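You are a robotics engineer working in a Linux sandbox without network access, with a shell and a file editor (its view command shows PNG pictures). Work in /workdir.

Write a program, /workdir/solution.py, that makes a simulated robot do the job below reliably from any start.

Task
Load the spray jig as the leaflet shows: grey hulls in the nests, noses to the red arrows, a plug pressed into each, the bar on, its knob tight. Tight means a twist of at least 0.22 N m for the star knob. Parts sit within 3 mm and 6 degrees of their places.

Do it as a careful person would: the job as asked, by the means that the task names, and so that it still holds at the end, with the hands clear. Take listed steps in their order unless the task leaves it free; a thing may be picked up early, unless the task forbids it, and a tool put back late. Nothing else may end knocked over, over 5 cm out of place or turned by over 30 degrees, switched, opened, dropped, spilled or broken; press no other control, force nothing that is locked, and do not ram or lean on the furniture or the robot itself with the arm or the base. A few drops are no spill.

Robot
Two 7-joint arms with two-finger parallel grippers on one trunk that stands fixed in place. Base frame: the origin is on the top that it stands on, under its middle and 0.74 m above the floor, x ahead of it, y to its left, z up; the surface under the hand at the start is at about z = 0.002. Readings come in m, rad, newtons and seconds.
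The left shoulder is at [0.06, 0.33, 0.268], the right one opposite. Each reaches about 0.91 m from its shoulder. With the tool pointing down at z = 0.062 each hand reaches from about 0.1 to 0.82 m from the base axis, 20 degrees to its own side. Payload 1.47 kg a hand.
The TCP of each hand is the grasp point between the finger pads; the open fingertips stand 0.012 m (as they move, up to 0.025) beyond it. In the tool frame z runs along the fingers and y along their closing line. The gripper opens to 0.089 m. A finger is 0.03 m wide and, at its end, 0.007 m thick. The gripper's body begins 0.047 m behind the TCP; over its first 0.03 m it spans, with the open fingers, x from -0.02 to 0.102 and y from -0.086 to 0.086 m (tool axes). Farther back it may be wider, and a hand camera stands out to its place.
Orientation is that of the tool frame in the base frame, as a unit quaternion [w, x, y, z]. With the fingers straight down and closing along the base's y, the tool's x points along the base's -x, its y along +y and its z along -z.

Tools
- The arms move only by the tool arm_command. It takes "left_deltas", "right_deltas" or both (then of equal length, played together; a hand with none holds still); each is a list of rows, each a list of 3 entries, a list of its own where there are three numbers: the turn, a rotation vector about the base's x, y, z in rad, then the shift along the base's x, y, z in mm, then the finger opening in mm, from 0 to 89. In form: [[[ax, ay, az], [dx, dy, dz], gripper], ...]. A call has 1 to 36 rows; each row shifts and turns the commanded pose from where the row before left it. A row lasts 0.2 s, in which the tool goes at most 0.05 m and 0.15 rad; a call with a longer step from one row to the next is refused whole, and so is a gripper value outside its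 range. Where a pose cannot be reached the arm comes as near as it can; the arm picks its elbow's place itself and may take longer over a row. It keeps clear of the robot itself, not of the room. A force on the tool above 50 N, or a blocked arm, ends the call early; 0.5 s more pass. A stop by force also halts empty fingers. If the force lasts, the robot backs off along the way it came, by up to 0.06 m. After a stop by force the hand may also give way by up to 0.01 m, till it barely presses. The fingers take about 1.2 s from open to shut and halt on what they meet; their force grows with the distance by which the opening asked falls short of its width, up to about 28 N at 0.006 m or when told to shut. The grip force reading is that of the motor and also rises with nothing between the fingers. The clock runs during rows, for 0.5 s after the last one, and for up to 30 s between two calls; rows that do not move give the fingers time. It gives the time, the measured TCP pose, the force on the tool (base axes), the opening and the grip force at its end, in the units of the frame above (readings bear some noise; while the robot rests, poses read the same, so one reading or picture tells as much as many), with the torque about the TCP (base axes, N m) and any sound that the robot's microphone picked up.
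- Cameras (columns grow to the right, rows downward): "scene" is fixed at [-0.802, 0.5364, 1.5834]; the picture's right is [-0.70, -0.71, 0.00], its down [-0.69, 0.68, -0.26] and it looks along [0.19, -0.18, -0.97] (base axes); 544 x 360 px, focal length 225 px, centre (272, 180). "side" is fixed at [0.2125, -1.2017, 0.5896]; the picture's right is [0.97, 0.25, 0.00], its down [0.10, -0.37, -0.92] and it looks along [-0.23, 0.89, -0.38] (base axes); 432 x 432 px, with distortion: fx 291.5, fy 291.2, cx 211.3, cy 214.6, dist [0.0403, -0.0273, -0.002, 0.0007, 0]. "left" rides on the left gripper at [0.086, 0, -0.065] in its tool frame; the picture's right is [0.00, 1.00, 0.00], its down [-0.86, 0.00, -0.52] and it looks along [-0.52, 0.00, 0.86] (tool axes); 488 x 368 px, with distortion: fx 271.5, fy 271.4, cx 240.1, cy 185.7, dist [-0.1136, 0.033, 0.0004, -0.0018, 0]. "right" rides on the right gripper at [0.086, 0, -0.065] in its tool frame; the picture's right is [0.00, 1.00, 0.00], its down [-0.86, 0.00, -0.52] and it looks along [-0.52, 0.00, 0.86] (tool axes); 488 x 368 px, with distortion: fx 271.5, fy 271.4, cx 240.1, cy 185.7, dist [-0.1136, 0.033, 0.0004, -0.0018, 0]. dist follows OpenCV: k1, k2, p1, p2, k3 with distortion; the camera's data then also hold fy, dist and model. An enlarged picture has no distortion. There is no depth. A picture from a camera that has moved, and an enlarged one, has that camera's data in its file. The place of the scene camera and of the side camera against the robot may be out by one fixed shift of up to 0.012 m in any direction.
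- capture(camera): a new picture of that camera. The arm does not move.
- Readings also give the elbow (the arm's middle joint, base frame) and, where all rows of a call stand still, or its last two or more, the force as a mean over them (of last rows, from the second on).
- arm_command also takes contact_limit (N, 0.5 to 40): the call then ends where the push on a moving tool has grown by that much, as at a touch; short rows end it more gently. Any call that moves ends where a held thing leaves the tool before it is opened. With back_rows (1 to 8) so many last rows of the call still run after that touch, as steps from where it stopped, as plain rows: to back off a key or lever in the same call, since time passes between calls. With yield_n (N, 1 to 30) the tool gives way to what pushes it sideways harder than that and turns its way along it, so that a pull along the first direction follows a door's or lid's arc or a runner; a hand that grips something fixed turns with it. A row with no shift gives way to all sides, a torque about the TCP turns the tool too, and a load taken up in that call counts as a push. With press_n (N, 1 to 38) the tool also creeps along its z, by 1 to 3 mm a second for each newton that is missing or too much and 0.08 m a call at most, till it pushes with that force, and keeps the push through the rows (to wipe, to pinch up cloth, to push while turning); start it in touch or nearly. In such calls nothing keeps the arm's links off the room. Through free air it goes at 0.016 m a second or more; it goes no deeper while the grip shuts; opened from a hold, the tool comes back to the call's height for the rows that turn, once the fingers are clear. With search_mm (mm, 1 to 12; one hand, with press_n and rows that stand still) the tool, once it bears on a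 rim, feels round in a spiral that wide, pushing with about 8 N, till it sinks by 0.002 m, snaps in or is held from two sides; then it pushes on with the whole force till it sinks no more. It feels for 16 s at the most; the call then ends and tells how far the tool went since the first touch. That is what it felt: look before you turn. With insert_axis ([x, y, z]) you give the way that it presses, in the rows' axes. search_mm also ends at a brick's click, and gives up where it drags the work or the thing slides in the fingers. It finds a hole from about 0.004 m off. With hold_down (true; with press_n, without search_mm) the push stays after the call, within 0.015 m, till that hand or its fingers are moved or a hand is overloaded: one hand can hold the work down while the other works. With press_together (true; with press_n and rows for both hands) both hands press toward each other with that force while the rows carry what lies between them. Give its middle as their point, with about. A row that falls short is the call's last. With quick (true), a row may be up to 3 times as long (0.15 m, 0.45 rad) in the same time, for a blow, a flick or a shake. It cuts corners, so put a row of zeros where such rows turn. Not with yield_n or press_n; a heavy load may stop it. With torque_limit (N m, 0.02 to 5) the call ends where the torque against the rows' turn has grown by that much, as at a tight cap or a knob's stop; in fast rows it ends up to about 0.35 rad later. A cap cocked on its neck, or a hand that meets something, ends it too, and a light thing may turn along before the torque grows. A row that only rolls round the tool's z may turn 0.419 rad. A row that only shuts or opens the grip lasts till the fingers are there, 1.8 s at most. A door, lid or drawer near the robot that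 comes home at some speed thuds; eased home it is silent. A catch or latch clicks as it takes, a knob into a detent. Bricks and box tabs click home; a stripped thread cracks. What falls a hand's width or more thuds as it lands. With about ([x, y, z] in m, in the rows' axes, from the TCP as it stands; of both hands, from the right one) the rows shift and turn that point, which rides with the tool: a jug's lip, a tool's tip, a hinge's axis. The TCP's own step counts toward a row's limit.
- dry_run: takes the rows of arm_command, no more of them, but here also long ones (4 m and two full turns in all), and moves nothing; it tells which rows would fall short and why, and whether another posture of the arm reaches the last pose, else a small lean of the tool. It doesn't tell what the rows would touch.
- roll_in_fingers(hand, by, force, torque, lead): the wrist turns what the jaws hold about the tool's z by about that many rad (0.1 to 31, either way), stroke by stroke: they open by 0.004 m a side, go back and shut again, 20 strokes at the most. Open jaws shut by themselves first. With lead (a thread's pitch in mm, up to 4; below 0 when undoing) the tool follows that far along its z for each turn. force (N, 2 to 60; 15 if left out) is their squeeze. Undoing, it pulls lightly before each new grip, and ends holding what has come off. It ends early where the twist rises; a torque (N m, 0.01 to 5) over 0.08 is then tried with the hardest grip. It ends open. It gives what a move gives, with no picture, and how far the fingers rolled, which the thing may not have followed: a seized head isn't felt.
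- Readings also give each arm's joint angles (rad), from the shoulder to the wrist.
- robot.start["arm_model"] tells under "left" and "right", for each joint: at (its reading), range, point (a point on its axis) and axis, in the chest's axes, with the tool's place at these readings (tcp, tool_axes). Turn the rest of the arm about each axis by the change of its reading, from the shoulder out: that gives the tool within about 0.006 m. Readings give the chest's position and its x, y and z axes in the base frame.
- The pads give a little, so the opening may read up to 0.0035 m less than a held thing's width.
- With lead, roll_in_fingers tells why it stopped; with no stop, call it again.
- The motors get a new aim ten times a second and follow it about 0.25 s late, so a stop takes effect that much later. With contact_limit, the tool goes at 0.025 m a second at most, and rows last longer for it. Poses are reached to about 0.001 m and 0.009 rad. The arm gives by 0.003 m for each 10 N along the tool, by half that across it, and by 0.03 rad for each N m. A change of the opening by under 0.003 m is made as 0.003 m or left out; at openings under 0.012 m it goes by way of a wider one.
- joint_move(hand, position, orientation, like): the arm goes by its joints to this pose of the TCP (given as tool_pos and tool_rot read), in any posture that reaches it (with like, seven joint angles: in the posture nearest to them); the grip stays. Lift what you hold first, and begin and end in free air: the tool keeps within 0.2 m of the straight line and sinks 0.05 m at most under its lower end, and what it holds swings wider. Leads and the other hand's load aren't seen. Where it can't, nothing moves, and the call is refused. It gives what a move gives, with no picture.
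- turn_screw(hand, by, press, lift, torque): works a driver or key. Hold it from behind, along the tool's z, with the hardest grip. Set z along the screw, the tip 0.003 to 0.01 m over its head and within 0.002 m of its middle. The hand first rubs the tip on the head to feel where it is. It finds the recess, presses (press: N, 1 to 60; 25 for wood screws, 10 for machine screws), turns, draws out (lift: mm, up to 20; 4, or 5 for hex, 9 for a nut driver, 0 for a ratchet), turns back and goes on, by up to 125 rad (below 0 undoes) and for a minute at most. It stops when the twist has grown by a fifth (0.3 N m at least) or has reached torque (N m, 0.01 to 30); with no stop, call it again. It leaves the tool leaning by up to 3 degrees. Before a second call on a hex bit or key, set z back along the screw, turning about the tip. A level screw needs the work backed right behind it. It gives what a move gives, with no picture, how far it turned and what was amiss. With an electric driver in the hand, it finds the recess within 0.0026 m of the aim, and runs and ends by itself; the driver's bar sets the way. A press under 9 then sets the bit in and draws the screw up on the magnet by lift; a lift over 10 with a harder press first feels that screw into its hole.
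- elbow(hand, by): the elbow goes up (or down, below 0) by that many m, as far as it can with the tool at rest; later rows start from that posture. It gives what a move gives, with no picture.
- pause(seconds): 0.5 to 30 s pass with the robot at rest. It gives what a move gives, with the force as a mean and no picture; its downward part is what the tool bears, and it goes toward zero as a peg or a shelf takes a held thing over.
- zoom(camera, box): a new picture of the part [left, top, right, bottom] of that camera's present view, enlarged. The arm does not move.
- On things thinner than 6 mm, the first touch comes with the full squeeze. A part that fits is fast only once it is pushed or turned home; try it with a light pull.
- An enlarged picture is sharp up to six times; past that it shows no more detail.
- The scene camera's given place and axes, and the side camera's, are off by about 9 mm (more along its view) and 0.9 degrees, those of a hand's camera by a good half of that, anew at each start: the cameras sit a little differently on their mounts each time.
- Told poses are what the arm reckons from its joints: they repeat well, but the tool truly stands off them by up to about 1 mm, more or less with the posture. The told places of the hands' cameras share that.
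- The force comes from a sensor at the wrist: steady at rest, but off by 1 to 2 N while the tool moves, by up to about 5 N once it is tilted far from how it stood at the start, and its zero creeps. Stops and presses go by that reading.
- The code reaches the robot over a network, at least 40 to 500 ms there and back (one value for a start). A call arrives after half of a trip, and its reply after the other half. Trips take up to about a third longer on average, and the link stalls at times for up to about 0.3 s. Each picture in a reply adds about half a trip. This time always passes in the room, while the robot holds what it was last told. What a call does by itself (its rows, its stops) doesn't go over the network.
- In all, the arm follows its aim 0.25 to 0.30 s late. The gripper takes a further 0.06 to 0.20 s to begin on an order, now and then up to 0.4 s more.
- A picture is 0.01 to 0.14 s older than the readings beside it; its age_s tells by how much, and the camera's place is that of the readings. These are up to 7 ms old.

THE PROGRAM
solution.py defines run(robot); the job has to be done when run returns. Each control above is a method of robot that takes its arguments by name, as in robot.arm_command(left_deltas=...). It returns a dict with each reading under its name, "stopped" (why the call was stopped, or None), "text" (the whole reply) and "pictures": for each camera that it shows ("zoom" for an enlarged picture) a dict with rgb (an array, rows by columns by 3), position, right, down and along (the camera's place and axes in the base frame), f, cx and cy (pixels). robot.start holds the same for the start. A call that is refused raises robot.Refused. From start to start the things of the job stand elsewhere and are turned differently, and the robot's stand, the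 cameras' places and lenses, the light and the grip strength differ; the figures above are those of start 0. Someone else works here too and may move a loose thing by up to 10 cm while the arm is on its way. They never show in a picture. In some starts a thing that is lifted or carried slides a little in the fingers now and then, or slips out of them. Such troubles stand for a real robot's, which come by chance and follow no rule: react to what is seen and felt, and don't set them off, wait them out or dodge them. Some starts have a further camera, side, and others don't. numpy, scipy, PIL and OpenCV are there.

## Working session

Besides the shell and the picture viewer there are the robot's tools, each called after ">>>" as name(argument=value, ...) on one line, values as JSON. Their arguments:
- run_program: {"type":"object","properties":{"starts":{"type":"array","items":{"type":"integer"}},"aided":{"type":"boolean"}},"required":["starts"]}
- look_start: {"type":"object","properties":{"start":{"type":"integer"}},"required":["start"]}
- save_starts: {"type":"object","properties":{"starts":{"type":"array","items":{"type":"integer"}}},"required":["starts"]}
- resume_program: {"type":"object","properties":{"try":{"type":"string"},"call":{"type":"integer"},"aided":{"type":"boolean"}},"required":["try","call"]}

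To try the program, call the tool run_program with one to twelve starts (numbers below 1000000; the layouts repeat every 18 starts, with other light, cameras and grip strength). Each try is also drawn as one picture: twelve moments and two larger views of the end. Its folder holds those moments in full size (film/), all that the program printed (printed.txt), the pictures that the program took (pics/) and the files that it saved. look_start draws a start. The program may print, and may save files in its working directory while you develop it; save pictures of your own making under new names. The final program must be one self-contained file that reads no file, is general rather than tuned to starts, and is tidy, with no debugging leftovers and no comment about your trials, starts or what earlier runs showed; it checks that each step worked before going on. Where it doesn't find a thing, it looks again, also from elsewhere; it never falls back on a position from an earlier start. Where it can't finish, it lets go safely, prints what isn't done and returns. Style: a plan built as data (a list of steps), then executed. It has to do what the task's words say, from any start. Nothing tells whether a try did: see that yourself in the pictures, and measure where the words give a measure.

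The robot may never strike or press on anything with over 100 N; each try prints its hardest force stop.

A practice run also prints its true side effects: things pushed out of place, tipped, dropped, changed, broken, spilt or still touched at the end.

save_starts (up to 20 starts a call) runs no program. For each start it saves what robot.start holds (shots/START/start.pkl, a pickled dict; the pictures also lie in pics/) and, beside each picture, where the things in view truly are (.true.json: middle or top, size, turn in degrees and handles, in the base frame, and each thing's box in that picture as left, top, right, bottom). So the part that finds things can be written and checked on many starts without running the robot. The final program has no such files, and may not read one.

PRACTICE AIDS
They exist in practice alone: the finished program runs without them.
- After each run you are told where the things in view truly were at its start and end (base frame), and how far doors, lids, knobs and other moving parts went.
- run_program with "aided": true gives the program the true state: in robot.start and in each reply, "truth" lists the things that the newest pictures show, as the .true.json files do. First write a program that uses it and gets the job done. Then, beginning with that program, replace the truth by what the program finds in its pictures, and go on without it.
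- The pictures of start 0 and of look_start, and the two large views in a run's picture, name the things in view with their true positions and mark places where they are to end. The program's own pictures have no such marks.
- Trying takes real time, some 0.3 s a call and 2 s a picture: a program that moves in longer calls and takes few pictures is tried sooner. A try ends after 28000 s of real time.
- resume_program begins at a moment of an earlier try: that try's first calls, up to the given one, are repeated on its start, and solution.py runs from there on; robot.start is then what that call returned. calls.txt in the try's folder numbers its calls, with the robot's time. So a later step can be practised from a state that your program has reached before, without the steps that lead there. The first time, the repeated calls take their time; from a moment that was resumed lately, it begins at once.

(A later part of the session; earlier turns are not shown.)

```bash
cd /workdir && cat src/h_grasp.py; cat src/i_job.py
```

```text
# ---------------------------------------------------------------- how the parts are held and seated

# places: where along its x the part may be taken, best first; height: the middle of its gripped
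# sides; width: its size between the fingers; gap: the fingertips' least height over its
# underside when it is seated; lean: the most that the tool may lean then.
Hold = namedtuple("Hold", "places height width gap lean")
HOLDS = {HULL: Hold((-0.025, 0.025, -0.042), 0.015, 0.0495, 0.007, 35 * DEG),
         PLUG: Hold((0,), 0.013, 0.0256, 0.009, 35 * DEG),
         BAR: Hold((0,), 0.008, 0.020, 0.003, 25 * DEG),
         KNOB: Hold((0,), 0.014, 0.034, 0.008, 2 * DEG)}
PLAYS = (16 * MM, 6 * MM)           # how much wider than a part the fingers open
Grasp = namedtuple("Grasp", "cost tool opening")


def alike(shape, pose):
    """The poses in which a part looks and works as it does in that one."""
    period = shape.period or 30 * DEG
    return [pose @ frame(axes=turn(z=k * period)) for k in range(round(2 * np.pi / period))]


def pad_spot(width, limits):
    """The point between the pads that is best covered by them, if for each (up, depth) of the
    limits they may reach only that deep below it. All is in the tool frame."""
    tip = fingertip(width)
    spots = box(np.arange(-14, 15) * MM, [0], tip - np.arange(1.5, 14, 0.5) * MM)
    cover = (tip - spots[:, 2]) * (PAD_HALF - abs(spots[:, 0]))
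    for up, depth in limits:
        cover *= spots @ up - (tip * up[2] - PAD_HALF * abs(up[0])) <= depth + 1e-6
    return spots[cover.argmax()] if cover.any() else None


def grasps(shape, part):
    """The ways to shut the fingers on a part."""
    hold = HOLDS[shape]
    for lean in np.array((0, -12, 12, -22, 22, -32, 32, 45)) * DEG:
        axes = turn(y=lean) @ DOWN
        spot = pad_spot(hold.width, [(axes[2], hold.height - hold.gap)])
        for pose, (rank, x), (narrow, play) in product(alike(shape, part), enumerate(hold.places),
                                                       enumerate(PLAYS)):
            for yaw in (0, np.pi) if shape is HULL else (0,):
                tool = pose @ stance((x, 0, hold.height), yaw, lean) @ frame(-spot)
                yield Grasp(2 * abs(lean) + 0.7 * rank + narrow, tool, hold.width + play)


def nudges(*moves):
    """Small changes of a pose, given as (x in mm, y in mm, turn in degrees)."""
    return [frame((x * MM, y * MM, 0), turn(z=yaw * DEG)) for x, y, yaw in moves]


def rosette(*radii):
    return nudges(*((*point[:2], 0) for index, radius in enumerate(radii)
                    for point in ring(radius, 0, 6 + 4 * index)))


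# free: the height over its seat at which a part still touches nothing; stages: for each ledge on
# which it may catch, the height under which it is past it, and the nudges to try.
Seating = namedtuple("Seating", "free stages")
SEATINGS = {
    HULL: Seating(8 * MM, [(2.4 * MM, nudges((-1.5, 0, 0), (1.5, 0, 0), (0, 1.5, 0), (0, -1.5, 0),
                                              (0, 0, 1), (0, 0, -1)) + rosette(2.8))]),
    PLUG: Seating(10 * MM, [(3 * MM, rosette(2))]),
    BAR: Seating(26 * MM, [(18.5 * MM, rosette(1.2, 2.4)),
                           (4 * MM, nudges((0, 0, 0.35), (0, 0, -0.35), (0, 0, 0.7), (0, 0, -0.7),
                                           (0.6, 0, 0), (-0.6, 0, 0), (0, 0, 1.1), (0, 0, -1.1)))]),
    KNOB: Seating(7 * MM, [(3 * MM, rosette(1.5))])}
# ---------------------------------------------------------------- the job

def calibrate(sightings, camera, jig):
    """Correct the camera's mount and the jig's pose by the arrows seen: (view, pixel, arrow)."""
    def corrected(state):
        return (camera @ frame(state[3:6], turn(*state[:3])),
                frame(jig[:3, 3] + state[6:9], turn(z=state[9]) @ jig[:3, :3]))

    def misses(state):
        mount, pose = corrected(state)
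        rows = []
        for view, pixel, arrow in sightings:
            view.remount(mount)
            place = carry(pose, arrow)
            rows.append((view.cast(pixel, place[2])[0] - place)[:2] / (0.3 * MM))
        return np.r_[np.ravel(rows), state / ([0.015] * 3 + [0.008] * 3 + [1, 1, 1 * MM, 1])]

    result = least_squares(misses, np.zeros(10), loss="soft_l1", x_scale=0.01)
    if np.median(abs(result.fun[:-10])) > 2:
        raise Trouble("the views of the arrows don't agree")
    return corrected(result.x)


class Job:
    def __init__(self, robot):
        self.robot = robot
        self.arms = left, right = Arm(robot, "left"), Arm(robot, "right")
        left.other, right.other = right, left
        self.arm = None         # the one at work; the other is parked
        self.jig = CRAMPED
        self.loose = []         # (shape, pose) of the parts that lie about
        self.seated = {}        # (shape, y) -> the part's pose in the jig's frame
        self.vacant = []        # level spots from which parts were taken
        self.lost = None        # where a part was last let go, if not on its seat

    # ------------------------------------------------------------ arms and views

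    def blocks(self, but=None):
        parts = self.loose + [(shape, self.jig @ pose) for (shape, _), pose in self.seated.items()]
        bases = [column(frame(arm.shoulder * (1, 1, 0)), 0.34, 0.06) for arm in self.arms]
        return fixtures(self.jig) + bases + [block_of(*part) for part in parts if part[1] is not but]

    def park(self, arm):
        spot = np.array([0.35, self.jig[1, 3] + 0.43 * arm.side, 0.25])
        if apart(arm.tool[:3, 3], spot) > 0.02:
            arm.travel([stance(spot, arm.easy_yaw(spot))], self.blocks())

    def use(self, arm):
        if arm is not self.arm:
            self.park(arm.other)
        self.arm = arm
        return arm

    def look_at(self, arm, spot, distance, angles):
        """Take a picture of a spot from the first (swing, lean) that the arm can reach."""
        poses = [arm.outlook(spot, distance, swing * DEG, lean * DEG) for swing, lean in angles]
        self.use(arm).travel(poses, self.blocks())
        return arm.look()

    def overlook(self, arm, spot, distance):
        angles = [(swing, lean) for lean in (23, 5, -15) for swing in (0, 60, -60)]
        return self.look_at(arm, spot, distance, angles)

    # ------------------------------------------------------------ the jig

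    def find_jig(self, arm):
        known = [other.jig[:3, 3] for other in self.arms if other.jig is not None]
        for spot in known + [np.array([x, y, 0]) for x in (0.3, 0.2, 0.4) for y in (0.05, -0.15, 0.25)]:
            view = self.overlook(arm, spot, 0.38)
            if spot_jig(view):
                return view
        raise Trouble("the jig's arrows are nowhere to be seen")

    def learn_jig(self, name):
        """Look at the arrows from several sides, for the jig's pose and the camera's mount."""
        arm = next(arm for arm in self.arms if arm.name == name)
        views = [self.find_jig(arm)]
        self.jig = jig = spot_jig(views[0])[0]
        for y, swing, lean, distance in ((0.08, -90, 15, 0.24), (0, 0, 0, 0.2), (-0.08, 90, 15, 0.24)):
            angles = [(swing, lean), (0.6 * swing, lean), (0.6 * swing, -10)]
            views.append(self.look_at(arm, carry(jig, (0.053, y * arm.side, PLATE)), distance, angles))
        sightings = []
        for view in views:
            for seen in spot_arrows(view):
                gaps = np.linalg.norm(carry(jig, ARROWS) - seen, axis=1)
                if gaps.min() < 0.025:
                    sightings.append((view, view.project(seen), ARROWS[gaps.argmin()]))
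        if len(sightings) < 10:
            raise Trouble("too few of the arrows were seen")
        arm.camera, arm.jig = calibrate(sightings, arm.camera, jig)
        self.jig = arm.jig

    # ------------------------------------------------------------ finding and picking up

    def is_loose(self, shape, pose, view):
        """False for what is in its place already, and for the pictures on the leaflet."""
        middle = carry(pose, shape.middle)
        x, y, _ = carry(np.linalg.inv(self.jig), middle)
        if x < LEAFLET - 0.015 and abs(y) < 0.29 or x < LEAFLET - 0.12:
            return False
        if clearances(middle[None], MAST)[0] < 0.012:
            return False
        seats = [carry(self.jig @ seat, shape.middle)
                 for (other, _), seat in self.seated.items() if other is shape]
        return all(apart(view.cast(view.project(middle), seat[2])[0], seat) > 0.015 for seat in seats)

    def survey(self, view):
        """Bring the list of loose parts up to date with a view."""
        self.loose = [part for part in self.loose if not view.shows(part[1][:3, 3])[0]]
        for shape in SPOTTERS:
            found = [pose for pose in sight(shape, view) if self.is_loose(shape, pose, view)]
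            self.loose += [(shape, pose) for pose in found]

    def search(self, shape, near):
        """Look about, nearest places first, for loose parts of a shape."""
        spots = sorted(carry(self.jig, LOOKOUTS), key=lambda spot: apart(spot, near))
        for spot in ([] if self.lost is None else [self.lost]) + spots:
            arm = min(self.arms, key=lambda arm: apart(arm.shoulder, spot) - 0.1 * (arm is self.arm))
            view = self.overlook(arm, spot, 0.34)
            self.survey(view)
            found = [pose for kind, pose in self.loose if kind is shape and view.shows(pose[:3, 3])[0]]
            if found:
                return found
        raise Trouble(f"no loose {shape.name} is to be seen")

    def placings(self, arm, shape, grip, pose):
        """The poses of the tool that bring a part so gripped to a pose, handiest first."""
        blocks, opening = self.blocks(), HOLDS[shape].width + 0.011
        tools = [pose @ np.linalg.inv(grip) for pose in alike(shape, pose)]
        for tool in sorted(tools, key=lambda tool: abs(arm.linkage.twist(tool))):
            if elbow_room(tool, opening, blocks) > 1 * MM and arm.posture(tool, blocks) is not None:
                yield tool

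    def can_seat(self, arm, shape, grip, seat):
        return (tilt(grip) > np.pi - HOLDS[shape].lean
                and any(True for _ in self.placings(arm, shape, grip, self.jig @ seat)))

    def choose(self, shape, parts, seat):
        """The handiest (arm, part, grasp), counting what it takes to seat the part after it."""
        options = [(grasp.cost + (arm.linkage.twist(grasp.tool) / 2.2) ** 4 + 0.3 * (arm is not self.arm)
                    + 4 * apart(arm.shoulder, part[:3, 3]), arm, part, grasp)
                   for part in parts for grasp in grasps(shape, part) for arm in self.arms]
        least, best = np.inf, None
        for cost, arm, part, grasp in sorted(options, key=lambda option: option[0]):
            if cost >= least:
                break
            blocks = self.blocks(but=part)
            room = min(elbow_room(raised(grasp.tool, z), grasp.opening, blocks) for z in (0, 0.03, 0.06))
            cost += max(0, 4 * MM - room) / MM
            if cost < least and room > -2 * MM and all(
                    arm.posture(raised(grasp.tool, z), blocks) is not None for z in (0, 0.075)):
                cost += 4 * (not self.can_seat(arm, shape, np.linalg.inv(grasp.tool) @ part, seat))
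                if cost < least:
                    least, best = cost, (arm, part, grasp)
        if best is None:
            raise Trouble(f"the {shape.name} is out of reach")
        return best

    def track(self, shape, part, views):
        """Refine a part's pose with a further view, which has to show it where it was."""
        moved = fit(shape, part, views[-1:], lying(shape))
        if agreement(shape, moved, views[-1]) < 0.6 or apart(moved[:3, 3], part[:3, 3]) > 5 * MM:
            raise Trouble(f"the {shape.name} has been moved")
        return fit(shape, part, views, lying(shape))

    def pick(self, shape, seat, near):
        """Find a part and take it. It is looked at anew each time the hand has come nearer."""
        arm, own, grasp = self.choose(shape, self.search(shape, near), seat)
        grip = np.linalg.inv(grasp.tool) @ own
        self.lost = own[:3, 3]
        self.use(arm).set_fingers(grasp.opening)
        arm.travel([grasp.tool], self.blocks())
        views = [arm.look()]
        part = self.track(shape, fit(shape, own, views, lying(shape), reach=6 * MM), views)
        top = carry(part, shape.points)[:, 2].max()
        arm.follow(arm.aloft(part @ np.linalg.inv(grip), max(top + 0.01, 0.035)))
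        views.append(arm.look())
        part = self.track(shape, part, views)
        if arm.feel(part @ np.linalg.inv(grip), 5)["stopped"]:
            raise Trouble(f"the fingers met something beside the {shape.name}")
        views.append(arm.look())
        part = self.track(shape, part, views)
        arm.set_fingers(0)
        if abs(arm.opening - HOLDS[shape].width) > 5 * MM:
            raise Trouble(f"the fingers did not shut on the {shape.name}")
        self.loose = [other for other in self.loose if other[1] is not own]
        self.vacant.append(part)
        arm.held, arm.grip = shape, centred(shape, np.linalg.inv(arm.tool) @ part)
        arm.follow(arm.aloft(arm.tool))
        self.regard(arm)
        return arm

    def regard(self, arm):
        """Look at the held part, and take note if it has slid in the fingers."""
        shape, view = arm.held, arm.look()
        was = arm.tool @ arm.grip
        slack = (1 * MM, 0.5 * MM, 5 * MM, 0.005, 0.05, 0.01 * bool(shape.period))
        now = fit(shape, was, [view], slack, turn(z=heading(arm.tool[:3, 1]) + np.pi / 2))
        before, after = (agreement(shape, pose, view) for pose in (was, now))
        moved = np.linalg.norm(carry(now, shape.points) - carry(was, shape.points), axis=1).max()
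        if moved > 1.2 * MM and after > before + 0.15:
            arm.grip = np.linalg.inv(arm.tool) @ now
            print("      SLID", _show(was), _show(now), before, after)

    # ------------------------------------------------------------ putting down

    def release(self, arm):
        arm.held = None
        arm.set_fingers(arm.opening + 0.011)
        arm.follow(arm.aloft(arm.tool))

    def bring(self, arm, poses):
        """Carry the held part above the first of these poses that can be reached; return it."""
        tools = (tool for pose in poses for tool in self.placings(arm, arm.held, arm.grip, pose))
        pose = arm.travel(tools, self.blocks()) @ arm.grip
        self.regard(arm)
        return pose

    def touch_down(self, arm, pose, free):
        """Lower the held part onto a pose, by feel from `free` above it; how far short it stops."""
        arm.follow(raised(pose, free) @ np.linalg.inv(arm.grip))
        arm.feel(raised(pose, -4 * MM) @ np.linalg.inv(arm.grip), 4, 2 * MM)
        self.regard(arm)
        return (arm.tool @ arm.grip - pose)[2, 3]

    def insert(self, arm, seat):
        """Set the held part on its seat, feeling for the way in wherever it catches."""
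        seating = SEATINGS[arm.held]
        pose = self.bring(arm, [arm.jig @ seat])
        short = self.touch_down(arm, pose, seating.free)
        for depth, moves in seating.stages:
            tries = (pose @ move for pose, move in product([pose], moves))
            while short > depth:
                pose = next(tries, None)
                if pose is None:
                    raise Trouble(f"the {arm.held.name} does not go onto its seat")
                arm.follow(raised(arm.aim, 2 * MM))
                short = self.touch_down(arm, pose, short + 2 * MM)

    def put_aside(self, arm):
        """Set the held part down where it is easy to take it anew."""
        shape, blocks = arm.held, self.blocks()
        spots = [spot for spot in self.vacant if clearances(carry(spot, shape.cloud), blocks).min() > 0.015]
        spots.sort(key=lambda spot: abs(apart(spot[:3, 3], arm.shoulder) - 0.32))
        pose = self.bring(arm, spots)
        arm.follow(raised(pose, 0.035) @ np.linalg.inv(arm.grip))
        arm.feel(raised(pose, -6 * MM) @ np.linalg.inv(arm.grip), 4, 3 * MM)
        self.lost = pose[:3, 3]
        self.release(arm)

    def load(self, shape, seat, near):
        """Fetch a part and set it on its seat in the jig; return the arm, still holding it."""
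        for _ in range(3):
            arm = self.pick(shape, seat, carry(self.jig, near))
            if self.can_seat(arm, shape, arm.grip, seat):
                self.insert(arm, seat)
                self.lost = arm.tool[:3, 3] * (1, 1, 0)
                return arm
            self.put_aside(arm)
        raise Trouble(f"no grasp brings the {shape.name} to its seat")

    def inspect(self, arm, shape, seat):
        """Check in a picture from above that a part is on its seat, and note it as seated."""
        view = arm.look()
        pose = fit(shape, arm.jig @ seat, [view], (5 * MM, 5 * MM, 0, 0, 0, 0.1 * bool(shape.period)))
        pose = np.linalg.inv(arm.jig) @ pose
        if agreement(shape, arm.jig @ pose, view) < 0.6 or apart(pose[:3, 3], seat[:3, 3]) > 3.5 * MM:
            raise Trouble(f"the {shape.name} is not on its seat")
        self.seated[shape, round(seat[1, 3], 2)], self.lost = pose, None

    # ------------------------------------------------------------ the steps

    def nest_hull(self, y):
        seat = frame((0, y, PLATE))
        arm = self.load(HULL, seat, (-0.05, np.sign(y) * 0.35, 0))
        self.release(arm)
        self.inspect(arm, HULL, seat)

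    def press_plug(self, y):
        seat = frame((self.seated[HULL, round(y, 2)][0, 3], y, 0.0242))
        arm = self.load(PLUG, raised(seat, 1.4 * MM), (0.05, np.sign(y) * 0.35, 0))
        self.release(arm)
        arm.set_fingers(0)
        top = carry(arm.jig @ seat, (0, 0, 0.018 + fingertip(0)))
        tool = arm.travel([stance(top, arm.easy_yaw(top) + swing) for swing in (0, 1, -1)], self.blocks())
        arm.follow(raised(tool, 6 * MM))
        arm.feel(raised(tool, -10 * MM), 22, 1 * MM)
        arm.follow(arm.aloft(tool))
        arm.set_fingers(0.06)
        self.inspect(arm, PLUG, seat)

    def lay_bar(self):
        seat = frame((0, 0, 0.043), turn(z=np.pi / 2))
        arm = self.load(BAR, seat, (-0.13, 0, 0))
        self.release(arm)
        self.inspect(arm, BAR, seat)

    def screw_knob(self):
        arm = self.load(KNOB, frame((0, 0, 0.062)), (0.15, 0, 0))
        arm.held = None
        for _ in range(3):
            reply = arm.read(self.robot.roll_in_fingers(hand=arm.name, by=25, force=15, torque=0.32, lead=1.25))
            print("      ROLL", repr(reply["text"]))
            if reply["stopped"]:
                break
        reply = arm.read(self.robot.roll_in_fingers(hand=arm.name, by=2, force=15, torque=0.32, lead=1.25))
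        print("      ROLL", repr(reply["text"]))
        arm.asked, arm.aim = arm.opening, arm.tool
        arm.follow(arm.aloft(arm.tool))
        self.inspect(arm, KNOB, frame((0, 0, 0.055)))

    def clear_hands(self):
        for arm in self.arms:
            self.park(arm)

    def recover(self, trouble):
        arm = self.arm
        if isinstance(trouble, Dropped):
            self.lost = arm.tool[:3, 3] * (1, 1, 0)
        if arm.held:
            arm.follow(arm.aloft(arm.tool))
            self.put_aside(arm)
        elif arm.asked == 0 and arm.opening > 5 * MM:
            self.release(arm)
        arm.follow(arm.aloft(arm.tool))


def centred(shape, grip):
    """A grip after the fingers have shut, which centre the part and square it to the pads."""
    side = np.array([0, np.sign(grip[1, 1]), 0])
    grip = frame(grip[:3, 3], turn(*np.cross(grip[:3, 1], side)) @ grip[:3, :3])
    grip[1, 3] = 0
    return grip


Step = namedtuple("Step", "goal action arguments")
PLAN = ([Step(f"jig located with the {name} camera", Job.learn_jig, (name,)) for name in ("right", "left")]
        + [Step(f"hull in nest {n + 1}", Job.nest_hull, (NESTS[n],)) for n in (1, 0, 2, 3)]
        + [Step(f"plug in hull {n + 1}", Job.press_plug, (NESTS[n],)) for n in (2, 3, 1, 0)]
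        + [Step("bar on its posts", Job.lay_bar, ()),
           Step("knob tight", Job.screw_knob, ()),
           Step("hands clear", Job.clear_hands, ())])


def run(robot):
    job = Job(robot)
    for index, step in enumerate(PLAN):
        for _ in range(5):
            try:
                step.action(job, *step.arguments)
                print("done:", step.goal)
                break
            except Trouble as trouble:
                print(f"{step.goal}: {trouble}")
                try:
                    job.recover(trouble)
                except Trouble as again:
                    print("recover:", again)
        else:
            print("Not done:", "; ".join(step.goal for step in PLAN[index:]))
            return
```

```bash
cd /workdir && cat devtail.py build.py vt.py drops.py t_tum.py x_drop.py; cat L S; cat t_plan.py
```

```text
# ======== development wrapper
import pickle as _pk, time as _tm, traceback as _tb, sys as _sys
np.set_printoptions(precision=4, suppress=True, linewidth=200)
_run = run
_print = print
_OUT = open("dev.txt", "w")
def print(*a): _print(*a, file=_OUT, flush=True)
_LOG = []
_ST = {"n": 0, "truth": None, "t": 0}
def attitude(tool): return Rotation.from_matrix(tool[:3, :3] @ DOWN).as_euler('ZYX')
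def _show(pose):
    return f"[{pose[0,3]*1000:.1f} {pose[1,3]*1000:.1f} {pose[2,3]*1000:.1f}] yaw {np.degrees(heading(pose[:3,0])):.1f} up({np.degrees(pose[0,2]):.1f},{np.degrees(pose[1,2]):.1f},{pose[2,2]:.2f})"
def _where():
    f = _sys._getframe(2); out = []
    while f:
        if f.f_code.co_name not in ("_w", "run", "<module>", "command", "call", "<lambda>", "<listcomp>", "<genexpr>") and f.f_code.co_filename == _where.__code__.co_filename: out.append(f.f_code.co_name)
        f = f.f_back
    return "<".join(out[:4])
class _Proxy:
    def __init__(s, r): s._r = r; s.start = r.start; s.Refused = r.Refused
    def __getattr__(s, k):
        f = getattr(s._r, k)
        def call(**a):
            _ST["n"] += 1
            try: r = f(**a)
            except Exception as e:
                print(f"   #{_ST['n']} {k} REFUSED {e}"); raise
            if k == "dry_run":
                if "every row is in reach" not in r["text"]: print(f"   #{_ST['n']} dry {list(a)[0][:1]} {_where()}: {r['text'][:230]!r}")
                return r
            h = a.get("hand") or a.get("camera") or ("left" if "left_deltas" in a else "right")
            _ST["t"] = r.get("time_s", _ST["t"])
            if k in ("capture", "zoom"):
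                p = dict(list(r["pictures"].values())[0]); p["rgb"] = cv2.imencode(".png", np.asarray(p["rgb"], np.uint8))[1]
                arm = [x for x in _ST["job"].arms if x.name == h][0]
                p.update(cam=h, n=_ST["n"], tag=_where(), truth=r.get("truth"), tool=arm.tool, opening=arm.opening, camera=arm.camera, jig=arm.jig, held=arm.held and arm.held.name, grip=arm.grip)
                _LOG.append(p); _ST["truth"] = r.get("truth")
                ex = ""
                if arm.held and r.get("truth"):
                    c = [x for x in r["truth"] if x["name"].endswith(arm.held.name)]
                    if c:
                        kk = min(c, key=lambda x: np.linalg.norm(np.array(x["centre"]) - arm.tool[:3, 3]))
                        ex = f"HELD {arm.held.name} {(carry(np.linalg.inv(arm.tool), kk['centre'])*1000).round(1)} tilt {kk.get('tilt')} dyaw {np.degrees(wrap(kk['yaw']*DEG-heading(arm.tool[:3,1]))):.0f}"
                print(f"   #{_ST['n']} pic{len(_LOG)-1} {h[0]} {_where()} {ex}")
            else:
                q = r[h + "_tool_rot"]; at = np.degrees(attitude(frame(axes=Rotation.from_quat([*q[1:], q[0]]).as_matrix()))).round(1)
                ex = {x: y for x, y in r.items() if x in ("heard", "fingers rolled", "strokes", "stops so far")}
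                st = r["stopped"] and ("TOUCH" if "as much as was asked" in r["stopped"] else r["stopped"])
                print(f"   #{_ST['n']} {r['time_s']:.0f}s {h[0]} {_where()} {(np.array(r[h+'_tool_pos'])*1000).round(1)} {at} q{np.round(r[h+'_joint angles'],2)} E{(np.array(r[h+'_elbow'])*1000).round().astype(int)} F{r[h+'_contact_force']} w{r[h+'_gripper_width']*1000:.1f} {st or ''} {ex or ''}")
            return r
        return call
def _truth(shape, pose):
    T = _ST["truth"]
    if not T: return ""
    if isinstance(T, dict): T = T.get("things", [])
    c = [x for x in T if x["name"].endswith(shape.name)]
    if not c: return ""
    m = carry(pose, shape.middle + (0.001 * (shape is HULL), 0, 0))
    k = min(c, key=lambda x: np.linalg.norm(np.array(x["centre"]) - m))
    return f" | true {k['centre']} yaw {k['yaw']} tilt {k.get('tilt')} err {((m - k['centre'])*1000).round(1)}"
_fit = fit
def fit(shape, pose, views, *a, **k):
    out = _fit(shape, pose, views, *a, **k)
    w = _sys._getframe(1).f_code.co_name
    if w not in ("sight", "<listcomp>", "_quiet"):
        print(f"      fit {w} {shape.name} x{len(views)} {_show(out)} moved {((out-pose)[:3,3]*1000).round(1)} agree {[round(float(agreement(shape,out,v)),2) for v in views]}{_truth(shape,out)}")
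    return out
_sight = sight
def sight(shape, view, *a, **k):
    out = list(_sight(shape, view, *a, **k))
    for p in out: print(f"      sight {shape.name} {_show(p)} agree {agreement(shape,p,view):.2f}{_truth(shape,p)}")
    return out
_cal = calibrate
def calibrate(s, c, j):
    m, jig = _cal(s, c, j); e = []
    for view, pixel, arrow in s:
        view.remount(m); pl = carry(jig, arrow); e.append(np.linalg.norm(view.cast(pixel, pl[2])[0] - pl) * 1000)
    print("      CAL", (m[:3,3] * 1000).round(1), (Rotation.from_matrix(c[:3,:3].T@m[:3,:3]).as_rotvec()*1000).round(1), _show(jig), "res", np.round(e, 1))
    return m, jig
_init = Job.__init__
def _w(s, r): _init(s, r); _ST["job"] = s
Job.__init__ = _w
def run(robot):
    t = _tm.time(); c = _tm.process_time()
    try:
        if "_before" in globals(): _before(robot)
        _run(_Proxy(robot))
    except Exception: _ST["crash"] = 1; print("CRASH", _tb.format_exc())
    finally:
        _pk.dump(_LOG, open("log.pkl", "wb"))
        end = ("CRASHED" if _ST.get("crash") else "") + f" END real {_tm.time()-t:.0f}s cpu {_tm.process_time()-c:.0f}s robot {_ST['t']:.0f}s calls {_ST['n']} pics {len(_LOG)}"
        print(end); _print(end)
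import glob,sys
s='\n\n'.join(open(f).read().strip('\n')+'\n' for f in sorted(glob.glob('/workdir/src/[a-z]_*.py')))
if 'final' not in sys.argv:
    s+=open('/workdir/devtail.py').read()
    for x in sys.argv[1:]: s+='\n'+open('/workdir/'+x).read()
compile(s,'solution.py','exec')
open('/workdir/solution.py','w').write(s)
print(len(s.splitlines()),'lines')
import pickle,glob
for f in sorted(glob.glob('/workdir/src/[a-z]_*.py')): exec(compile(open(f).read(),f,'exec'))
np.set_printoptions(precision=4,suppress=True,linewidth=170)
def mkview(p,d=np.zeros(6)):
    if 'camera' in p:
        q=dict(p); q['rgb']=cv2.imdecode(p['rgb'],1); return View(q,p['tool'],p['opening'],p['camera'],p['gains'])
    r=p['read'];h=p['cam'];q=r[h+'_tool_rot']
    tool=frame(r[h+'_tool_pos'],Rotation.from_quat([*q[1:],q[0]]).as_matrix())
    told=frame(p['position'],Rotation.from_matrix(np.column_stack([p['right'],p['down'],p['along']])).as_matrix())
    return View(p,tool,r[h+'_gripper_width'],np.linalg.inv(tool)@told@frame(d[3:],turn(*d[:3])))
def LOG(run):
    L=pickle.load(open(glob.glob(f'/workdir/runs/{run}*/log.pkl')[0],'rb'))
    if 'gains' not in L[0]:
        for cam in ('left','right'):
            ps=[p for p in L if p['cam']==cam]; jig=[q['jig'] for q in L if q['cam']==cam and q['jig'] is not None]
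            if not jig: continue
            ps[0]['gains']=np.ones(3); v=mkview(ps[0])
            g=CREAM/np.median(v.sample(v.rgb,carry(jig[0],box(np.linspace(-0.03,0.03,5),NESTS,[PLATE]))[None])[0],axis=0)
            for p in ps: p['gains']=g
    return L
def draw(view,items=(),sc=2,crop=None,text=''):
    im=cv2.resize(view.rgb,None,fx=sc,fy=sc,interpolation=cv2.INTER_CUBIC).clip(0,255).astype(np.uint8)
    cs,_=cv2.findContours(cv2.resize(view.free,None,fx=sc,fy=sc).astype(np.uint8),cv2.RETR_LIST,cv2.CHAIN_APPROX_SIMPLE); cv2.drawContours(im,cs,-1,(0,160,160),1)
    for shape,pose in items:
        P,N,o,_,f=measure_all(shape,pose,[view],2*MM)
        for uv,oo,ff in zip(view.project(P),o,f):
            c=(0,255,0) if ff and abs(oo)<0.6*MM else (255,0,255)
            cv2.circle(im,tuple(((uv+.5)*sc-.5).round().astype(int)),1,c,-1)
    if crop is not None:
        c=(view.project(np.array(crop[0]))*sc).astype(int); w=crop[1]
        im=cv2.getRectSubPix(im,(w,w),(float(c[0]),float(c[1])))
    cv2.putText(im,text,(3,14),0,0.45,(255,255,0),1)
    return im
def sheet(ims,cols,out='a.png'):
    h=max(i.shape[0] for i in ims);w=max(i.shape[1] for i in ims)
    ims=[np.pad(i,((0,h-i.shape[0]),(0,w-i.shape[1]),(0,0))) for i in ims]
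    while len(ims)%cols: ims.append(ims[0]*0)
    cv2.imwrite('/workdir/'+out,np.vstack([np.hstack(ims[i:i+cols]) for i in range(0,len(ims),cols)])[:,:,::-1])
def show(pose): 
    return f"{(pose[:3,3]*1000).round(1)} yaw {np.degrees(heading(pose[:3,0])):.1f} up {np.degrees(pose[:2,2]).round(1)}"
exec(open('vt.py').read())
import re
def drops(pref):
    for d in sorted(glob.glob(f'/workdir/runs/{pref}*')):
        run=d.split('/')[-1]; L=None
        for line in open(d+'/dev.txt'):
            m=re.match(r'DROP (\w+) from .* to (\[.*?\]) tilt (\S+) yaw (\S+) .* pic (\d+)',line)
            if m:
                L=L or LOG(run); k=int(m[5])
                ps=[L[k-1]]+[p for p in L[k:k+3] if 'look_at<views' in p['tag']]
                yield run,{s.name:s for s in SPOTTERS}[m[1]],np.array(eval(m[2])),float(m[3]),float(m[4]),ps
exec(open('drops.py').read())
import sys,time
which=sys.argv[1]; ims=[]
for pref in ('025','026'):
  for run,shape,c,t,yaw,ps in drops(pref):
    if shape.name!=which: continue
    t0=time.process_time()
    vs=[mkview(p) for p in ps]; jig=ps[0]['jig']
    oth=[]
    if shape is PLUG: oth=[(jig@frame(a),[ring(0.012,0,8)]) for a in ARROWS]
    ev=[evidence(shape,v,oth) for v in vs]
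    bl=list(spot_blobs(shape,vs[0],ev[0]))
    d=[apart(vs[0].cast(vs[0].project(carry(b,shape.middle)),c[2])[0],c) for b in bl]
    ntrue=sum(x['name'].endswith(shape.name) for x in ps[0]['truth'])
    if not bl or min(d)>0.04: print(run,which,t,'NO BLOB',np.round(d,3)); continue
    k=int(np.argmin(d))
    use=[0,2,3] if len(vs)==4 else list(range(len(vs)))
    pose,fill=resolve(shape,bl[k],[vs[i] for i in use],[ev[i] for i in use])
    print(run,which,f"true tilt {t:4.0f} z {c[2]*1000:.0f} | est {tilt(pose)/DEG:4.0f} err {((carry(pose,shape.middle)-c)*1000).round(1)} fill {fill:.2f} agree {[round(float(agreement(shape,pose,vs[i])),2) for i in use]} blob {k}/{len(bl)} of {ntrue} d {d[k]*1000:.0f} cpu {time.process_time()-t0:.1f}")
    for i in use[1:]:
        v=vs[i]; im=draw(v,[],sc=2); cs,_=cv2.findContours(cv2.resize(v.cover(pose,shape.solids),None,fx=2,fy=2),cv2.RETR_LIST,cv2.CHAIN_APPROX_SIMPLE); cv2.drawContours(im,cs,-1,(255,255,0),1)
        cc=v.project(c)*2; w={'hull':340,'bar':700}.get(which,150); im=cv2.resize(cv2.getRectSubPix(im,(w,w),(float(cc[0]),float(cc[1]))),(170,170),interpolation=cv2.INTER_AREA); cv2.putText(im,f"{run[-2:]} {t:.0f}>{tilt(pose)/DEG:.0f}",(3,14),0,0.45,(255,255,0),1); ims.append(im)
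sheet(ims,8,f'a_{which}.png')
def _run(robot):
    rng = np.random.default_rng(int(abs(robot.start["right_tool_pos"][0]) * 1e4 + np.asarray(robot.start["pictures"]["left"]["rgb"]).sum()) % 100000)
    job = Job(robot)
    for n in ("right", "left"): job.learn_jig(n)
    def views(arm, shape, near):
        job.overlook(arm, near * (1, 1, 0), 0.34)
        c = [x for x in _ST["truth"] if x["name"].endswith(shape.name) and not any(apart(x["centre"], k) < 0.004 for k in known)]
        if not c: print("DROP", shape.name, "not seen"); return
        t = min(c, key=lambda x: apart(x["centre"], near))
        print("DROP", shape.name, "from", near.round(3), "to", t["centre"], "tilt", t.get("tilt"), "yaw", t["yaw"], "dist", round(apart(t["centre"], near), 3), "jig", carry(np.linalg.inv(job.jig), t["centre"]).round(3), "pic", len(_LOG))
        spot = np.array(t["centre"]); known.append(spot)
        for d, ang in ((0.2, [(0, 23), (0, 5)]), (0.2, [(50, -30), (30, -25), (60, -10)]), (0.2, [(-50, -30), (-30, -25), (-60, -10)])):
            try: job.look_at(arm, spot, d, ang)
            except Trouble as e: print("   noview", e)
        job.seated[shape, 10 + len(known)] = np.linalg.inv(job.jig) @ frame(spot - shape.middle)
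    def drop(shape, seat, near, where, lean):
        try:
            arm = job.pick(shape, seat, carry(job.jig, near))
            start = arm.aim
            if where > 0:
                tool = next(job.placings(arm, shape, arm.grip, arm.jig @ seat))
                goal = frame(start[:3, 3] + where * (tool - start)[:3, 3] * (1, 1, 0), tool[:3, :3])
                arm.travel([goal], job.blocks())
            arm.follow(arm.aloft(arm.aim @ frame(axes=turn(y=lean * DEG)), 0.07 if where else 0.05))
            at = carry(arm.tool @ arm.grip, shape.middle)
            arm.held = None; arm.set_fingers(arm.opening + 0.006)
            robot.pause(seconds=2)
            views(arm, shape, at)
        except Trouble as e:
            print("TROUBLE", e)
            try: job.recover(e)
            except Trouble: pass
        job.lost = None
    known = []
    mode = MODE
    if mode == "hull":
        for n, where in zip((1, 0, 2, 3), rng.permutation([0, 1, 0.6, 1])):
            drop(HULL, frame((0, NESTS[n], PLATE)), (-0.05, np.sign(NESTS[n]) * 0.35, 0), where, rng.uniform(-45, 45))
        drop(KNOB, frame((0, 0, 0.062)), (0.15, 0, 0), 0, rng.uniform(-15, 15))
    else:
        for n in (1, 0, 2, 3):
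            for _ in range(3):
                try: job.nest_hull(NESTS[n]); break
                except Trouble as e: job.recover(e)
        for n, where in zip((2, 3, 1, 0), rng.permutation([0, 1, 0.8, 1])):
            drop(PLUG, frame((0, NESTS[n], 0.0256)), (0.05, np.sign(NESTS[n]) * 0.35, 0), where, rng.uniform(-12, 12))
        drop(KNOB, frame((0, 0, 0.062)), (0.15, 0, 0), rng.choice([0.5, 1]), rng.uniform(-12, 12))
        drop(BAR, frame((0, 0, 0.043), turn(z=np.pi / 2)), (-0.13, 0, 0), rng.choice([0, 0.6, 1]), rng.uniform(-5, 5))
#!/bin/bash
# compact log: L run from to
sed -E 's/ q\[[^]]*\] E\[[^]]*\]//; s/ +/ /g; s/up\(0.0,0.0,1.00\) //; s/\[ /[/g' runs/$1*/dev.txt | sed -n "${2:-1},${3:-\$}p" | cut -c1-${W:-210}
#!/bin/bash
# summary of a run
for d in runs/$1_*; do echo "== $d $(tail -1 $d/dev.txt)"; grep -v "^ " $d/dev.txt | grep -v "^$" | grep -v "^done" | cut -c1-150; grep -c SLID $d/dev.txt | sed 's/^/   SLID /' | grep -v " 0"; done
from vt import *
import json,sys,time
class Refused(Exception): pass
class Fake:
    Refused=Refused
    def __init__(s,start): s.start=start; s.state=dict(start); s.log=[]
    def put(s,h,pose,angles=None):
        x,y,z,w=Rotation.from_matrix(pose[:3,:3]).as_quat()
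        s.state[h+'_tool_pos']=pose[:3,3].tolist(); s.state[h+'_tool_rot']=[w,x,y,z]
        if angles is None: angles=Linkage(s.start,h).solve(pose)
        if angles is None: s.log.append('NOPOSTURE'); 
        else: s.state[h+'_joint angles']=list(angles)
        s.state['stopped']=None
        return dict(s.state)
    def pause(s,seconds): return dict(s.state)
    def joint_move(s,hand,position,orientation,like):
        w,x,y,z=orientation
        return s.put(hand,frame(position,Rotation.from_quat([x,y,z,w]).as_matrix()),like)
    def arm_command(s,left_deltas=None,right_deltas=None,**k):
        h='left' if left_deltas else 'right'; w,x,y,z=s.state[h+'_tool_rot']
        p=frame(s.state[h+'_tool_pos'],Rotation.from_quat([x,y,z,w]).as_matrix())
        for r,d,g in left_deltas or right_deltas: p=frame(p[:3,3]+np.array(d)*MM,turn(*r)@p[:3,:3])
        s.state[h+'_gripper_width']=g*MM
        return s.put(h,p)
def layout(i):
    T={}
    for f in glob.glob(f'shots/{i}/pics/*.true.json'):
        for x in json.load(open(f))['things']: T[x['name'],tuple(x['centre'])]=x
    parts=[]
    for x in T.values():
        for sh in SPOTTERS:
            if x['name'].endswith(sh.name):
                yaw=(x['yaw']-90*(sh is HULL))*DEG
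                parts.append((sh,frame(x['centre'],turn(z=yaw))@frame(-sh.middle+(0.004*(sh is HULL),0,0))))
    for x in T.values():
        if 'tray' in x['name']:
            for sh,yy in ((PLUG,-0.075),(HULL,0.0445)):
                for xx in (-0.041,0.041):
                    p=frame((*x['centre'][:2],0.006),turn(z=x['yaw']*DEG))@frame((xx,yy,0),turn(z=-np.pi/2))
                    if all(apart(p[:3,3],q[:3,3])>0.03 for k,q in parts): parts.append((sh,p)); print('  added',sh.name,p[:2,3])
    lf=[x for x in T.values() if x['name']=='leaflet'][0]['centre']
    return parts,frame((0.315 if lf[0]<0.625 else 0.365,[6,1,-4,1,1,-4,-4,1,1,11,-4,1,-4,16,-4,-4,-4,6][i]/100,0),turn(z=np.pi))
def play(i):
    S=pickle.load(open(f'shots/{i}/start.pkl','rb')); R=Fake(S); job=Job(R)
    parts,jig=layout(i); out=[]
    job.use(job.arms[1]); job.overlook=None
    job.jig=jig; job.loose=list(parts)
    for a in job.arms: a.jig=jig
    job.use(job.arms[0])
    seq=[(HULL,frame((0,NESTS[n],PLATE))) for n in (1,0,2,3)]+[(PLUG,frame((0,NESTS[n],0.0256))) for n in (2,3,1,0)]+[(BAR,frame((0,0,0.043),turn(z=np.pi/2))),(KNOB,frame((0,0,0.062)))]
    for sh,seat in seq:
        c=[p for k,p in job.loose if k is sh]; y=seat[1,3]
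        if y: c=[p for p in c if (carry(np.linalg.inv(jig),p[:3,3])[1]>0)==(y>0)] or c
        if not c: out.append('none'); continue
        st='choose'; t=time.process_time()
        try:
            arm,own,g=job.choose(sh,c,seat); st='travel'
            job.use(arm).set_fingers(g.opening); arm.travel([g.tool],job.blocks()); arm.follow(g.tool); arm.set_fingers(HOLDS[sh].width)
            job.loose=[o for o in job.loose if o[1] is not own]; arm.held,arm.grip=sh,np.linalg.inv(g.tool)@own
            arm.follow(arm.aloft(arm.tool)); job.regard=lambda a:None; st='bring'
            ok=job.can_seat(arm,sh,arm.grip,seat)
            if ok:
                pose=job.bring(arm,[jig@seat]); arm.follow(pose@np.linalg.inv(arm.grip))
            job.release(arm)
            out.append(f"{sh.name[0]}{arm.name[0]}{g.cost:.1f}{'' if ok else '!REGRASP'}{'' if time.process_time()-t<2 else f'({time.process_time()-t:.0f}s)'}")
        except Trouble as e:
            out.append(f"\n   FAIL {sh.name} {st} {e} {[(p[:2,3]*1000).round() for p in c]} seat {carry(jig,seat[:3,3])[:2]}\n  ")
            for a in job.arms: a.held=None
            job.loose=[o for o in job.loose if o[1] is not c[0]] if st!='bring' else job.loose
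        job.seated[sh,round(y,2)]=seat
    print(i,jig[:2,3],' '.join(out),R.log)
    return job
if __name__=='__main__':
    for i in map(int,sys.argv[1:] or range(18)): play(i)
```

```bash
cd /workdir && grep -h "press_plug" runs/024_start18/dev.txt | grep -i "feel<press" | cut -c1-250 | sed -E 's/ q\[[^]]*\] E\[[^]]*\]//'; grep -h "heard" runs/024_*/dev.txt | sed -E 's/.*(feel<[a-z_<]*|read<[a-z_<]*).*(\{.*\})/\1 \2/' | sort | uniq -c | sort -rn | head -20; grep -h "feel<press" runs/024_*/dev.txt | sed -E 's/ q\[[^]]*\] E\[[^]]*\]//; s/ +/ /g' | awk '{print $7,$8,$9,$10,$11,$12,$13,$14,$15,$16,$17}' | cut -c1-120; grep -h ROLL runs/024_start18/dev.txt | cut -c1-900
```

```text
   #143 199s r feel<press_plug [316.5  15.3  66.3] [-126.6   -0.2    0.3] F[-0.5, -0.7, 1.9] w0.0 TOUCH {'heard': 'snap'}
   #169 235s r feel<press_plug [315.4 -58.9  66.4] [-133.2   -0.1    0.2] F[0.0, -0.2, 0.0] w0.0 TOUCH {'heard': 'snap'}
   #196 272s l feel<press_plug [314.9 105.4  66. ] [138.8  -0.1   0.1] F[0.1, -0.1, 1.4] w0.0 TOUCH {'heard': 'snap'}
   #224 310s l feel<press_plug [315.2 179.8  66. ] [149.4   0.1  -0.1] F[-0.3, 0.1, 1.3] w0.0 TOUCH {'heard': 'snap'}
     24 feel<press_plug {'heard': 'snap'}
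66.3] [-126.6 -0.2 0.3] F[-0.5, -0.7, 1.9] w0.0 TOUCH {'heard': 'snap'}
66.4] [-133.2 -0.1 0.2] F[0.0, -0.2, 0.0] w0.0 TOUCH {'heard': 'snap'}
66. ] [138.8 -0.1 0.1] F[0.1, -0.1, 1.4] w0.0 TOUCH {'heard':
66. ] [149.4 0.1 -0.1] F[-0.3, 0.1, 1.3] w0.0 TOUCH {'heard':
66.3] [-131. -0.2 -0.2] F[0.4, -0.8, 0.9] w0.0 TOUCH {'heard': 'snap'}
-109.5 66.4] [-139.3 0. -0.4] F[0.9, -0.2, 0.6] w0.0 TOUCH {'heard':
66. ] [133. 0. 0.1] F[-0.6, 0.8, 1.2] w0.0 TOUCH {'heard':
65.8] [142. -0.2 0.1] F[-1.0, 0.7, 1.2] w0.0 TOUCH {'heard': 'snap'}
66.5] [-141.1 -0.1 0.1] F[-0.6, -0.7, 0.5] w0.0 TOUCH {'heard': 'snap'}
-159.9 66.7] [-150.6 -0. -0.4] F[0.2, 0.1, 0.3] w0.0 TOUCH {'heard':
66.6] [133.5 -0.3 -0. ] F[-0.1, 0.7, 2.0] w0.0 TOUCH {'heard':
66.2] [140.8 0. 0. ] F[0.3, 0.0, 0.7] w0.0 TOUCH {'heard':
66.7] [-136.2 0.1 0. ] F[0.4, 0.0, 1.1] w0.0 TOUCH {'heard':
-110.1 66.8] [-144.4 0. -0.1] F[-0.3, -0.4, 0.3] w0.0 TOUCH {'heard':
66.3] [137.9 0. 0. ] F[-1.2, 0.7, 1.4] w0.0 TOUCH {'heard':
66.5] [146.6 0. 0.1] F[-0.4, 0.1, 0.6] w0.0 TOUCH {'heard': 'snap'}
66.2] [-130.9 -0.2 -0.1] F[-0.9, -0.6, 1.7] w0.0 TOUCH {'heard': 'snap'}
-110. 66.1] [-139.3 -0.1 -0. ] F[-0.1, 0.0, 0.8] w0.0 TOUCH
67.1] [132.8 0. 0. ] F[-0.4, 0.6, 1.8] w0.0 TOUCH {'heard':
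66.8] [141.6 0.1 -0.3] F[-0.3, 0.2, 0.5] w0.0 TOUCH {'heard': 'snap'}
66.3] [-141.5 0. 0. ] F[0.8, -0.4, 1.0] w0.0 TOUCH {'heard':
-159.9 66.4] [-151. 0.1 -0.1] F[-0.1, -0.5, 1.1] w0.0 TOUCH {'heard':
67.6] [133.3 0.3 0. ] F[-0.6, 0.6, 2.1] w0.0 TOUCH {'heard':
67.6] [140.7 -0.1 0. ] F[-0.6, 0.9, 1.5] w0.0 TOUCH {'heard':
      ROLL 'time_s: 486.4\nleft_tool_pos: [0.3145, 0.0598, 0.0931]\nleft_tool_rot: [0.0, 0.182, 0.983, 0.002]\nleft_contact_force: [0.1, -0.1, -0.4]\nleft_mean force: [-0.25, 0.02, -0.46]\nleft_wrist_torque: [0.03, -0.01, 0.02]\nleft_gripper_width: 0.0483\nleft_grasp_force: 0.1\nleft_joint angles: [0.648, -0.093, 0.171, 2.576, 0.021, 0.658, -2.707]\nleft_elbow: [0.0741, 0.3081, 0.5649]\nright_tool_pos: [0.3498, -0.3708, 0.2501]\nright_tool_rot: [-0.001, 0.998, -0.069, 0.001]\nright_contact_force: [-0.4, -0.2, 0.0]\nright_mean force: [-0.38, -0.17, 0.1]\nright_wrist_torque: [0.05, -0.06, -0.01]\nright_gripper_width: 0.0596\nright_grasp_force: 0.1\nright_joint angles: [-0.131, -0.641, -0.007, 2.541, -0.003, 1.239, 0.0]\nright_elbow: [-0.0719, -0.3131, 0.5341]\nchest position: [0.0001, -0.0002, 0.268]\nchest axes: [[1.0, 0.0, 0.0], [0.0, 1.0, 0.0], [0.0, 0.0, 1.0]]\nfingers rolled: 18.151\n
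      ROLL 'time_s: 551.7\nleft_tool_pos: [0.3142, 0.0601, 0.0898]\nleft_tool_rot: [0.0, 0.184, 0.983, 0.001]\nleft_contact_force: [-0.5, 0.0, -0.6]\nleft_mean force: [-0.54, 0.08, -0.63]\nleft_wrist_torque: [0.01, -0.07, 0.03]\nleft_gripper_width: 0.0483\nleft_grasp_force: 0.0\nleft_joint angles: [0.599, -0.086, 0.22, 2.583, 0.03, 0.644, -2.717]\nleft_elbow: [0.075, 0.306, 0.5639]\nright_tool_pos: [0.3498, -0.3708, 0.2501]\nright_tool_rot: [-0.001, 0.998, -0.069, 0.001]\nright_contact_force: [-0.2, -0.4, 0.0]\nright_mean force: [-0.17, -0.16, 0.15]\nright_wrist_torque: [0.07, -0.03, -0.01]\nright_gripper_width: 0.0596\nright_grasp_force: 0.0\nright_joint angles: [-0.131, -0.641, -0.007, 2.541, -0.003, 1.239, 0.0]\nright_elbow: [-0.0719, -0.3131, 0.5341]\nchest position: [0.0001, -0.0002, 0.268]\nchest axes: [[1.0, 0.0, 0.0], [0.0, 1.0, 0.0], [0.0, 0.0, 1.0]]\nfingers rolled: 15.708\nstr
      ROLL 'time_s: 588.3\nleft_tool_pos: [0.3146, 0.0598, 0.0881]\nleft_tool_rot: [-0.003, 0.968, -0.25, -0.007]\nleft_contact_force: [-0.3, 0.2, -0.6]\nleft_mean force: [-0.28, 0.26, -0.61]\nleft_wrist_torque: [-0.02, -0.05, 0.01]\nleft_gripper_width: 0.0483\nleft_grasp_force: 0.0\nleft_joint angles: [0.428, -0.075, 0.389, 2.569, 0.051, 0.658, 0.271]\nleft_elbow: [0.076, 0.3011, 0.5639]\nright_tool_pos: [0.3498, -0.3708, 0.2501]\nright_tool_rot: [-0.001, 0.998, -0.069, 0.001]\nright_contact_force: [-0.4, 0.1, 0.3]\nright_mean force: [-0.24, -0.1, 0.18]\nright_wrist_torque: [0.01, -0.06, -0.01]\nright_gripper_width: 0.0596\nright_grasp_force: 0.1\nright_joint angles: [-0.131, -0.641, -0.009, 2.541, -0.003, 1.239, 0.0]\nright_elbow: [-0.0719, -0.3131, 0.5341]\nchest position: [0.0001, -0.0002, 0.268]\nchest axes: [[1.0, 0.0, 0.0], [0.0, 1.0, 0.0], [0.0, 0.0, 1.0]]\nfingers rolled: 4.032\
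      ROLL 'time_s: 601.0\nleft_tool_pos: [0.315, 0.0596, 0.0881]\nleft_tool_rot: [-0.003, 0.965, -0.262, -0.006]\nleft_contact_force: [-0.4, 0.5, -0.6]\nleft_mean force: [-0.27, 0.34, -0.6]\nleft_wrist_torque: [-0.07, -0.08, 0.02]\nleft_gripper_width: 0.0483\nleft_grasp_force: 0.0\nleft_joint angles: [0.429, -0.073, 0.389, 2.569, 0.049, 0.656, 0.246]\nleft_elbow: [0.076, 0.3011, 0.5639]\nright_tool_pos: [0.3498, -0.3708, 0.2501]\nright_tool_rot: [-0.001, 0.998, -0.069, 0.001]\nright_contact_force: [-0.1, -0.1, 0.0]\nright_mean force: [-0.15, -0.11, 0.14]\nright_wrist_torque: [0.04, 0.0, -0.02]\nright_gripper_width: 0.0596\nright_grasp_force: 0.1\nright_joint angles: [-0.131, -0.641, -0.007, 2.541, -0.003, 1.239, 0.0]\nright_elbow: [-0.0719, -0.3131, 0.5341]\nchest position: [0.0001, -0.0002, 0.268]\nchest axes: [[1.0, 0.0, 0.0], [0.0, 1.0, 0.0], [0.0, 0.0, 1.0]]\nfingers rolled: 0.017\n
```

```bash
cd /workdir && (python3 t_tum.py hull > o1.txt 2>&1 &  python3 t_tum.py bar > o2.txt 2>&1; wait); cat o1.txt o2.txt
```

```text
026_start10 hull true tilt  162 z 19 | est  161 err [-1.5 -0.3  0.6] fill 0.91 agree [0.0, 0.0, 0.0] blob 0/21 of 4 d 12 cpu 1.5
026_start10 hull true tilt  172 z 23 | est  178 err [-0.5 -0.3 -2.9] fill 0.83 agree [0.0, 0.0, 0.0] blob 1/15 of 4 d 3 cpu 1.4
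026_start10 hull true tilt    0 z 17 | est    5 err [-2.2  3.2  0.7] fill 0.78 agree [0.92, 0.53, 0.61] blob 1/9 of 4 d 8 cpu 1.4
026_start10 hull true tilt    0 z 25 | est    2 err [-0.5  2.3  1.1] fill 0.75 agree [0.92, 0.93, 0.79] blob 0/6 of 4 d 3 cpu 1.3
026_start11 hull true tilt   90 z 37 | est   90 err [ 1.  -0.4 -2. ] fill 0.38 agree [0.0, 0.0, 0.0] blob 2/9 of 4 d 12 cpu 1.1
026_start11 hull true tilt    0 z 25 | est    0 err [ 0.1  0.5 -1.1] fill 0.64 agree [0.9, 0.98, 0.89] blob 0/9 of 4 d 5 cpu 1.5
026_start11 hull true tilt    0 z 17 | est    1 err [ 1.4 -0.2 -1.2] fill 0.77 agree [0.85, 0.96, 0.89] blob 0/15 of 4 d 6 cpu 1.3
026_start11 hull true tilt   10 z 17 | est   10 err [ 1.1  0.3 -0.5] fill 0.78 agree [0.94, 0.9, 0.96] blob 1/9 of 4 d 9 cpu 1.3
026_start12 hull true tilt  180 z 25 | est  172 err [-0.7  0.3 -4.9] fill 0.79 agree [0.0, 0.0, 0.0] blob 0/8 of 4 d 8 cpu 1.3
026_start12 hull true tilt    0 z 17 | est    0 err [ 1.4 -0.2 -0.6] fill 0.78 agree [0.9, 0.96, 0.94] blob 0/19 of 4 d 9 cpu 1.4
026_start12 hull true tilt  165 z 18 | est  165 err [ 0.2 -0.8 -0.8] fill 0.84 agree [0.0, 0.0, 0.0] blob 0/13 of 4 d 2 cpu 1.5
026_start9 hull true tilt    0 z 17 | est    0 err [ 1.4  0.4 -0.7] fill 0.78 agree [0.86, 0.96, 0.94] blob 0/10 of 4 d 8 cpu 1.4
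026_start9 hull true tilt    0 z 25 | est    0 err [ 2.   1.4 -0.8] fill 0.80 agree [0.84, 0.97, 0.93] blob 0/11 of 4 d 4 cpu 1.4
026_start9 hull true tilt  165 z 20 | est  165 err [ 0.6 -1.  -1. ] fill 0.90 agree [0.0, 0.0, 0.0] blob 1/7 of 4 d 10 cpu 1.5
026_start9 hull true tilt  171 z 17 | est  170 err [-0.3  0.1 -1.8] fill 0.78 agree [0.0, 0.0, 0.0] blob 0/5 of 4 d 3 cpu 1.4
025_start2 bar true tilt    0 z 8 | est  155 err [ 0.2 -1.  -0.6] fill 0.81 agree [0.0, 0.0, 0.0] blob 0/2 of 1 d 12 cpu 4.1
025_start3 bar true tilt  180 z 8 | est  155 err [-0.4 -1.  -1.1] fill 0.81 agree [0.0, 0.0, 0.0] blob 0/3 of 1 d 7 cpu 4.0
025_start4 bar true tilt  180 z 8 | est  170 err [ 0.9 -2.2  1.2] fill 0.83 agree [0.0, 0.0, 0.0] blob 0/1 of 1 d 25 cpu 3.8
025_start6 bar true tilt    0 z 8 | est  131 err [0.9 0.9 0.9] fill 0.80 agree [0.0, 0.0, 0.0] blob 0/4 of 1 d 2 cpu 4.0
025_start7 bar true tilt    0 z 8 | est  175 err [ 0.2  5.6 -4.1] fill 0.95 agree [0.0, 0.0, 0.0] blob 0/2 of 1 d 8 cpu 3.6
025_start8 bar true tilt    2 z 54 | est   65 err [-0.2 -0.8  1.6] fill 0.75 agree [0.37, 0.0, 0.28] blob 0/3 of 1 d 4 cpu 3.9
```

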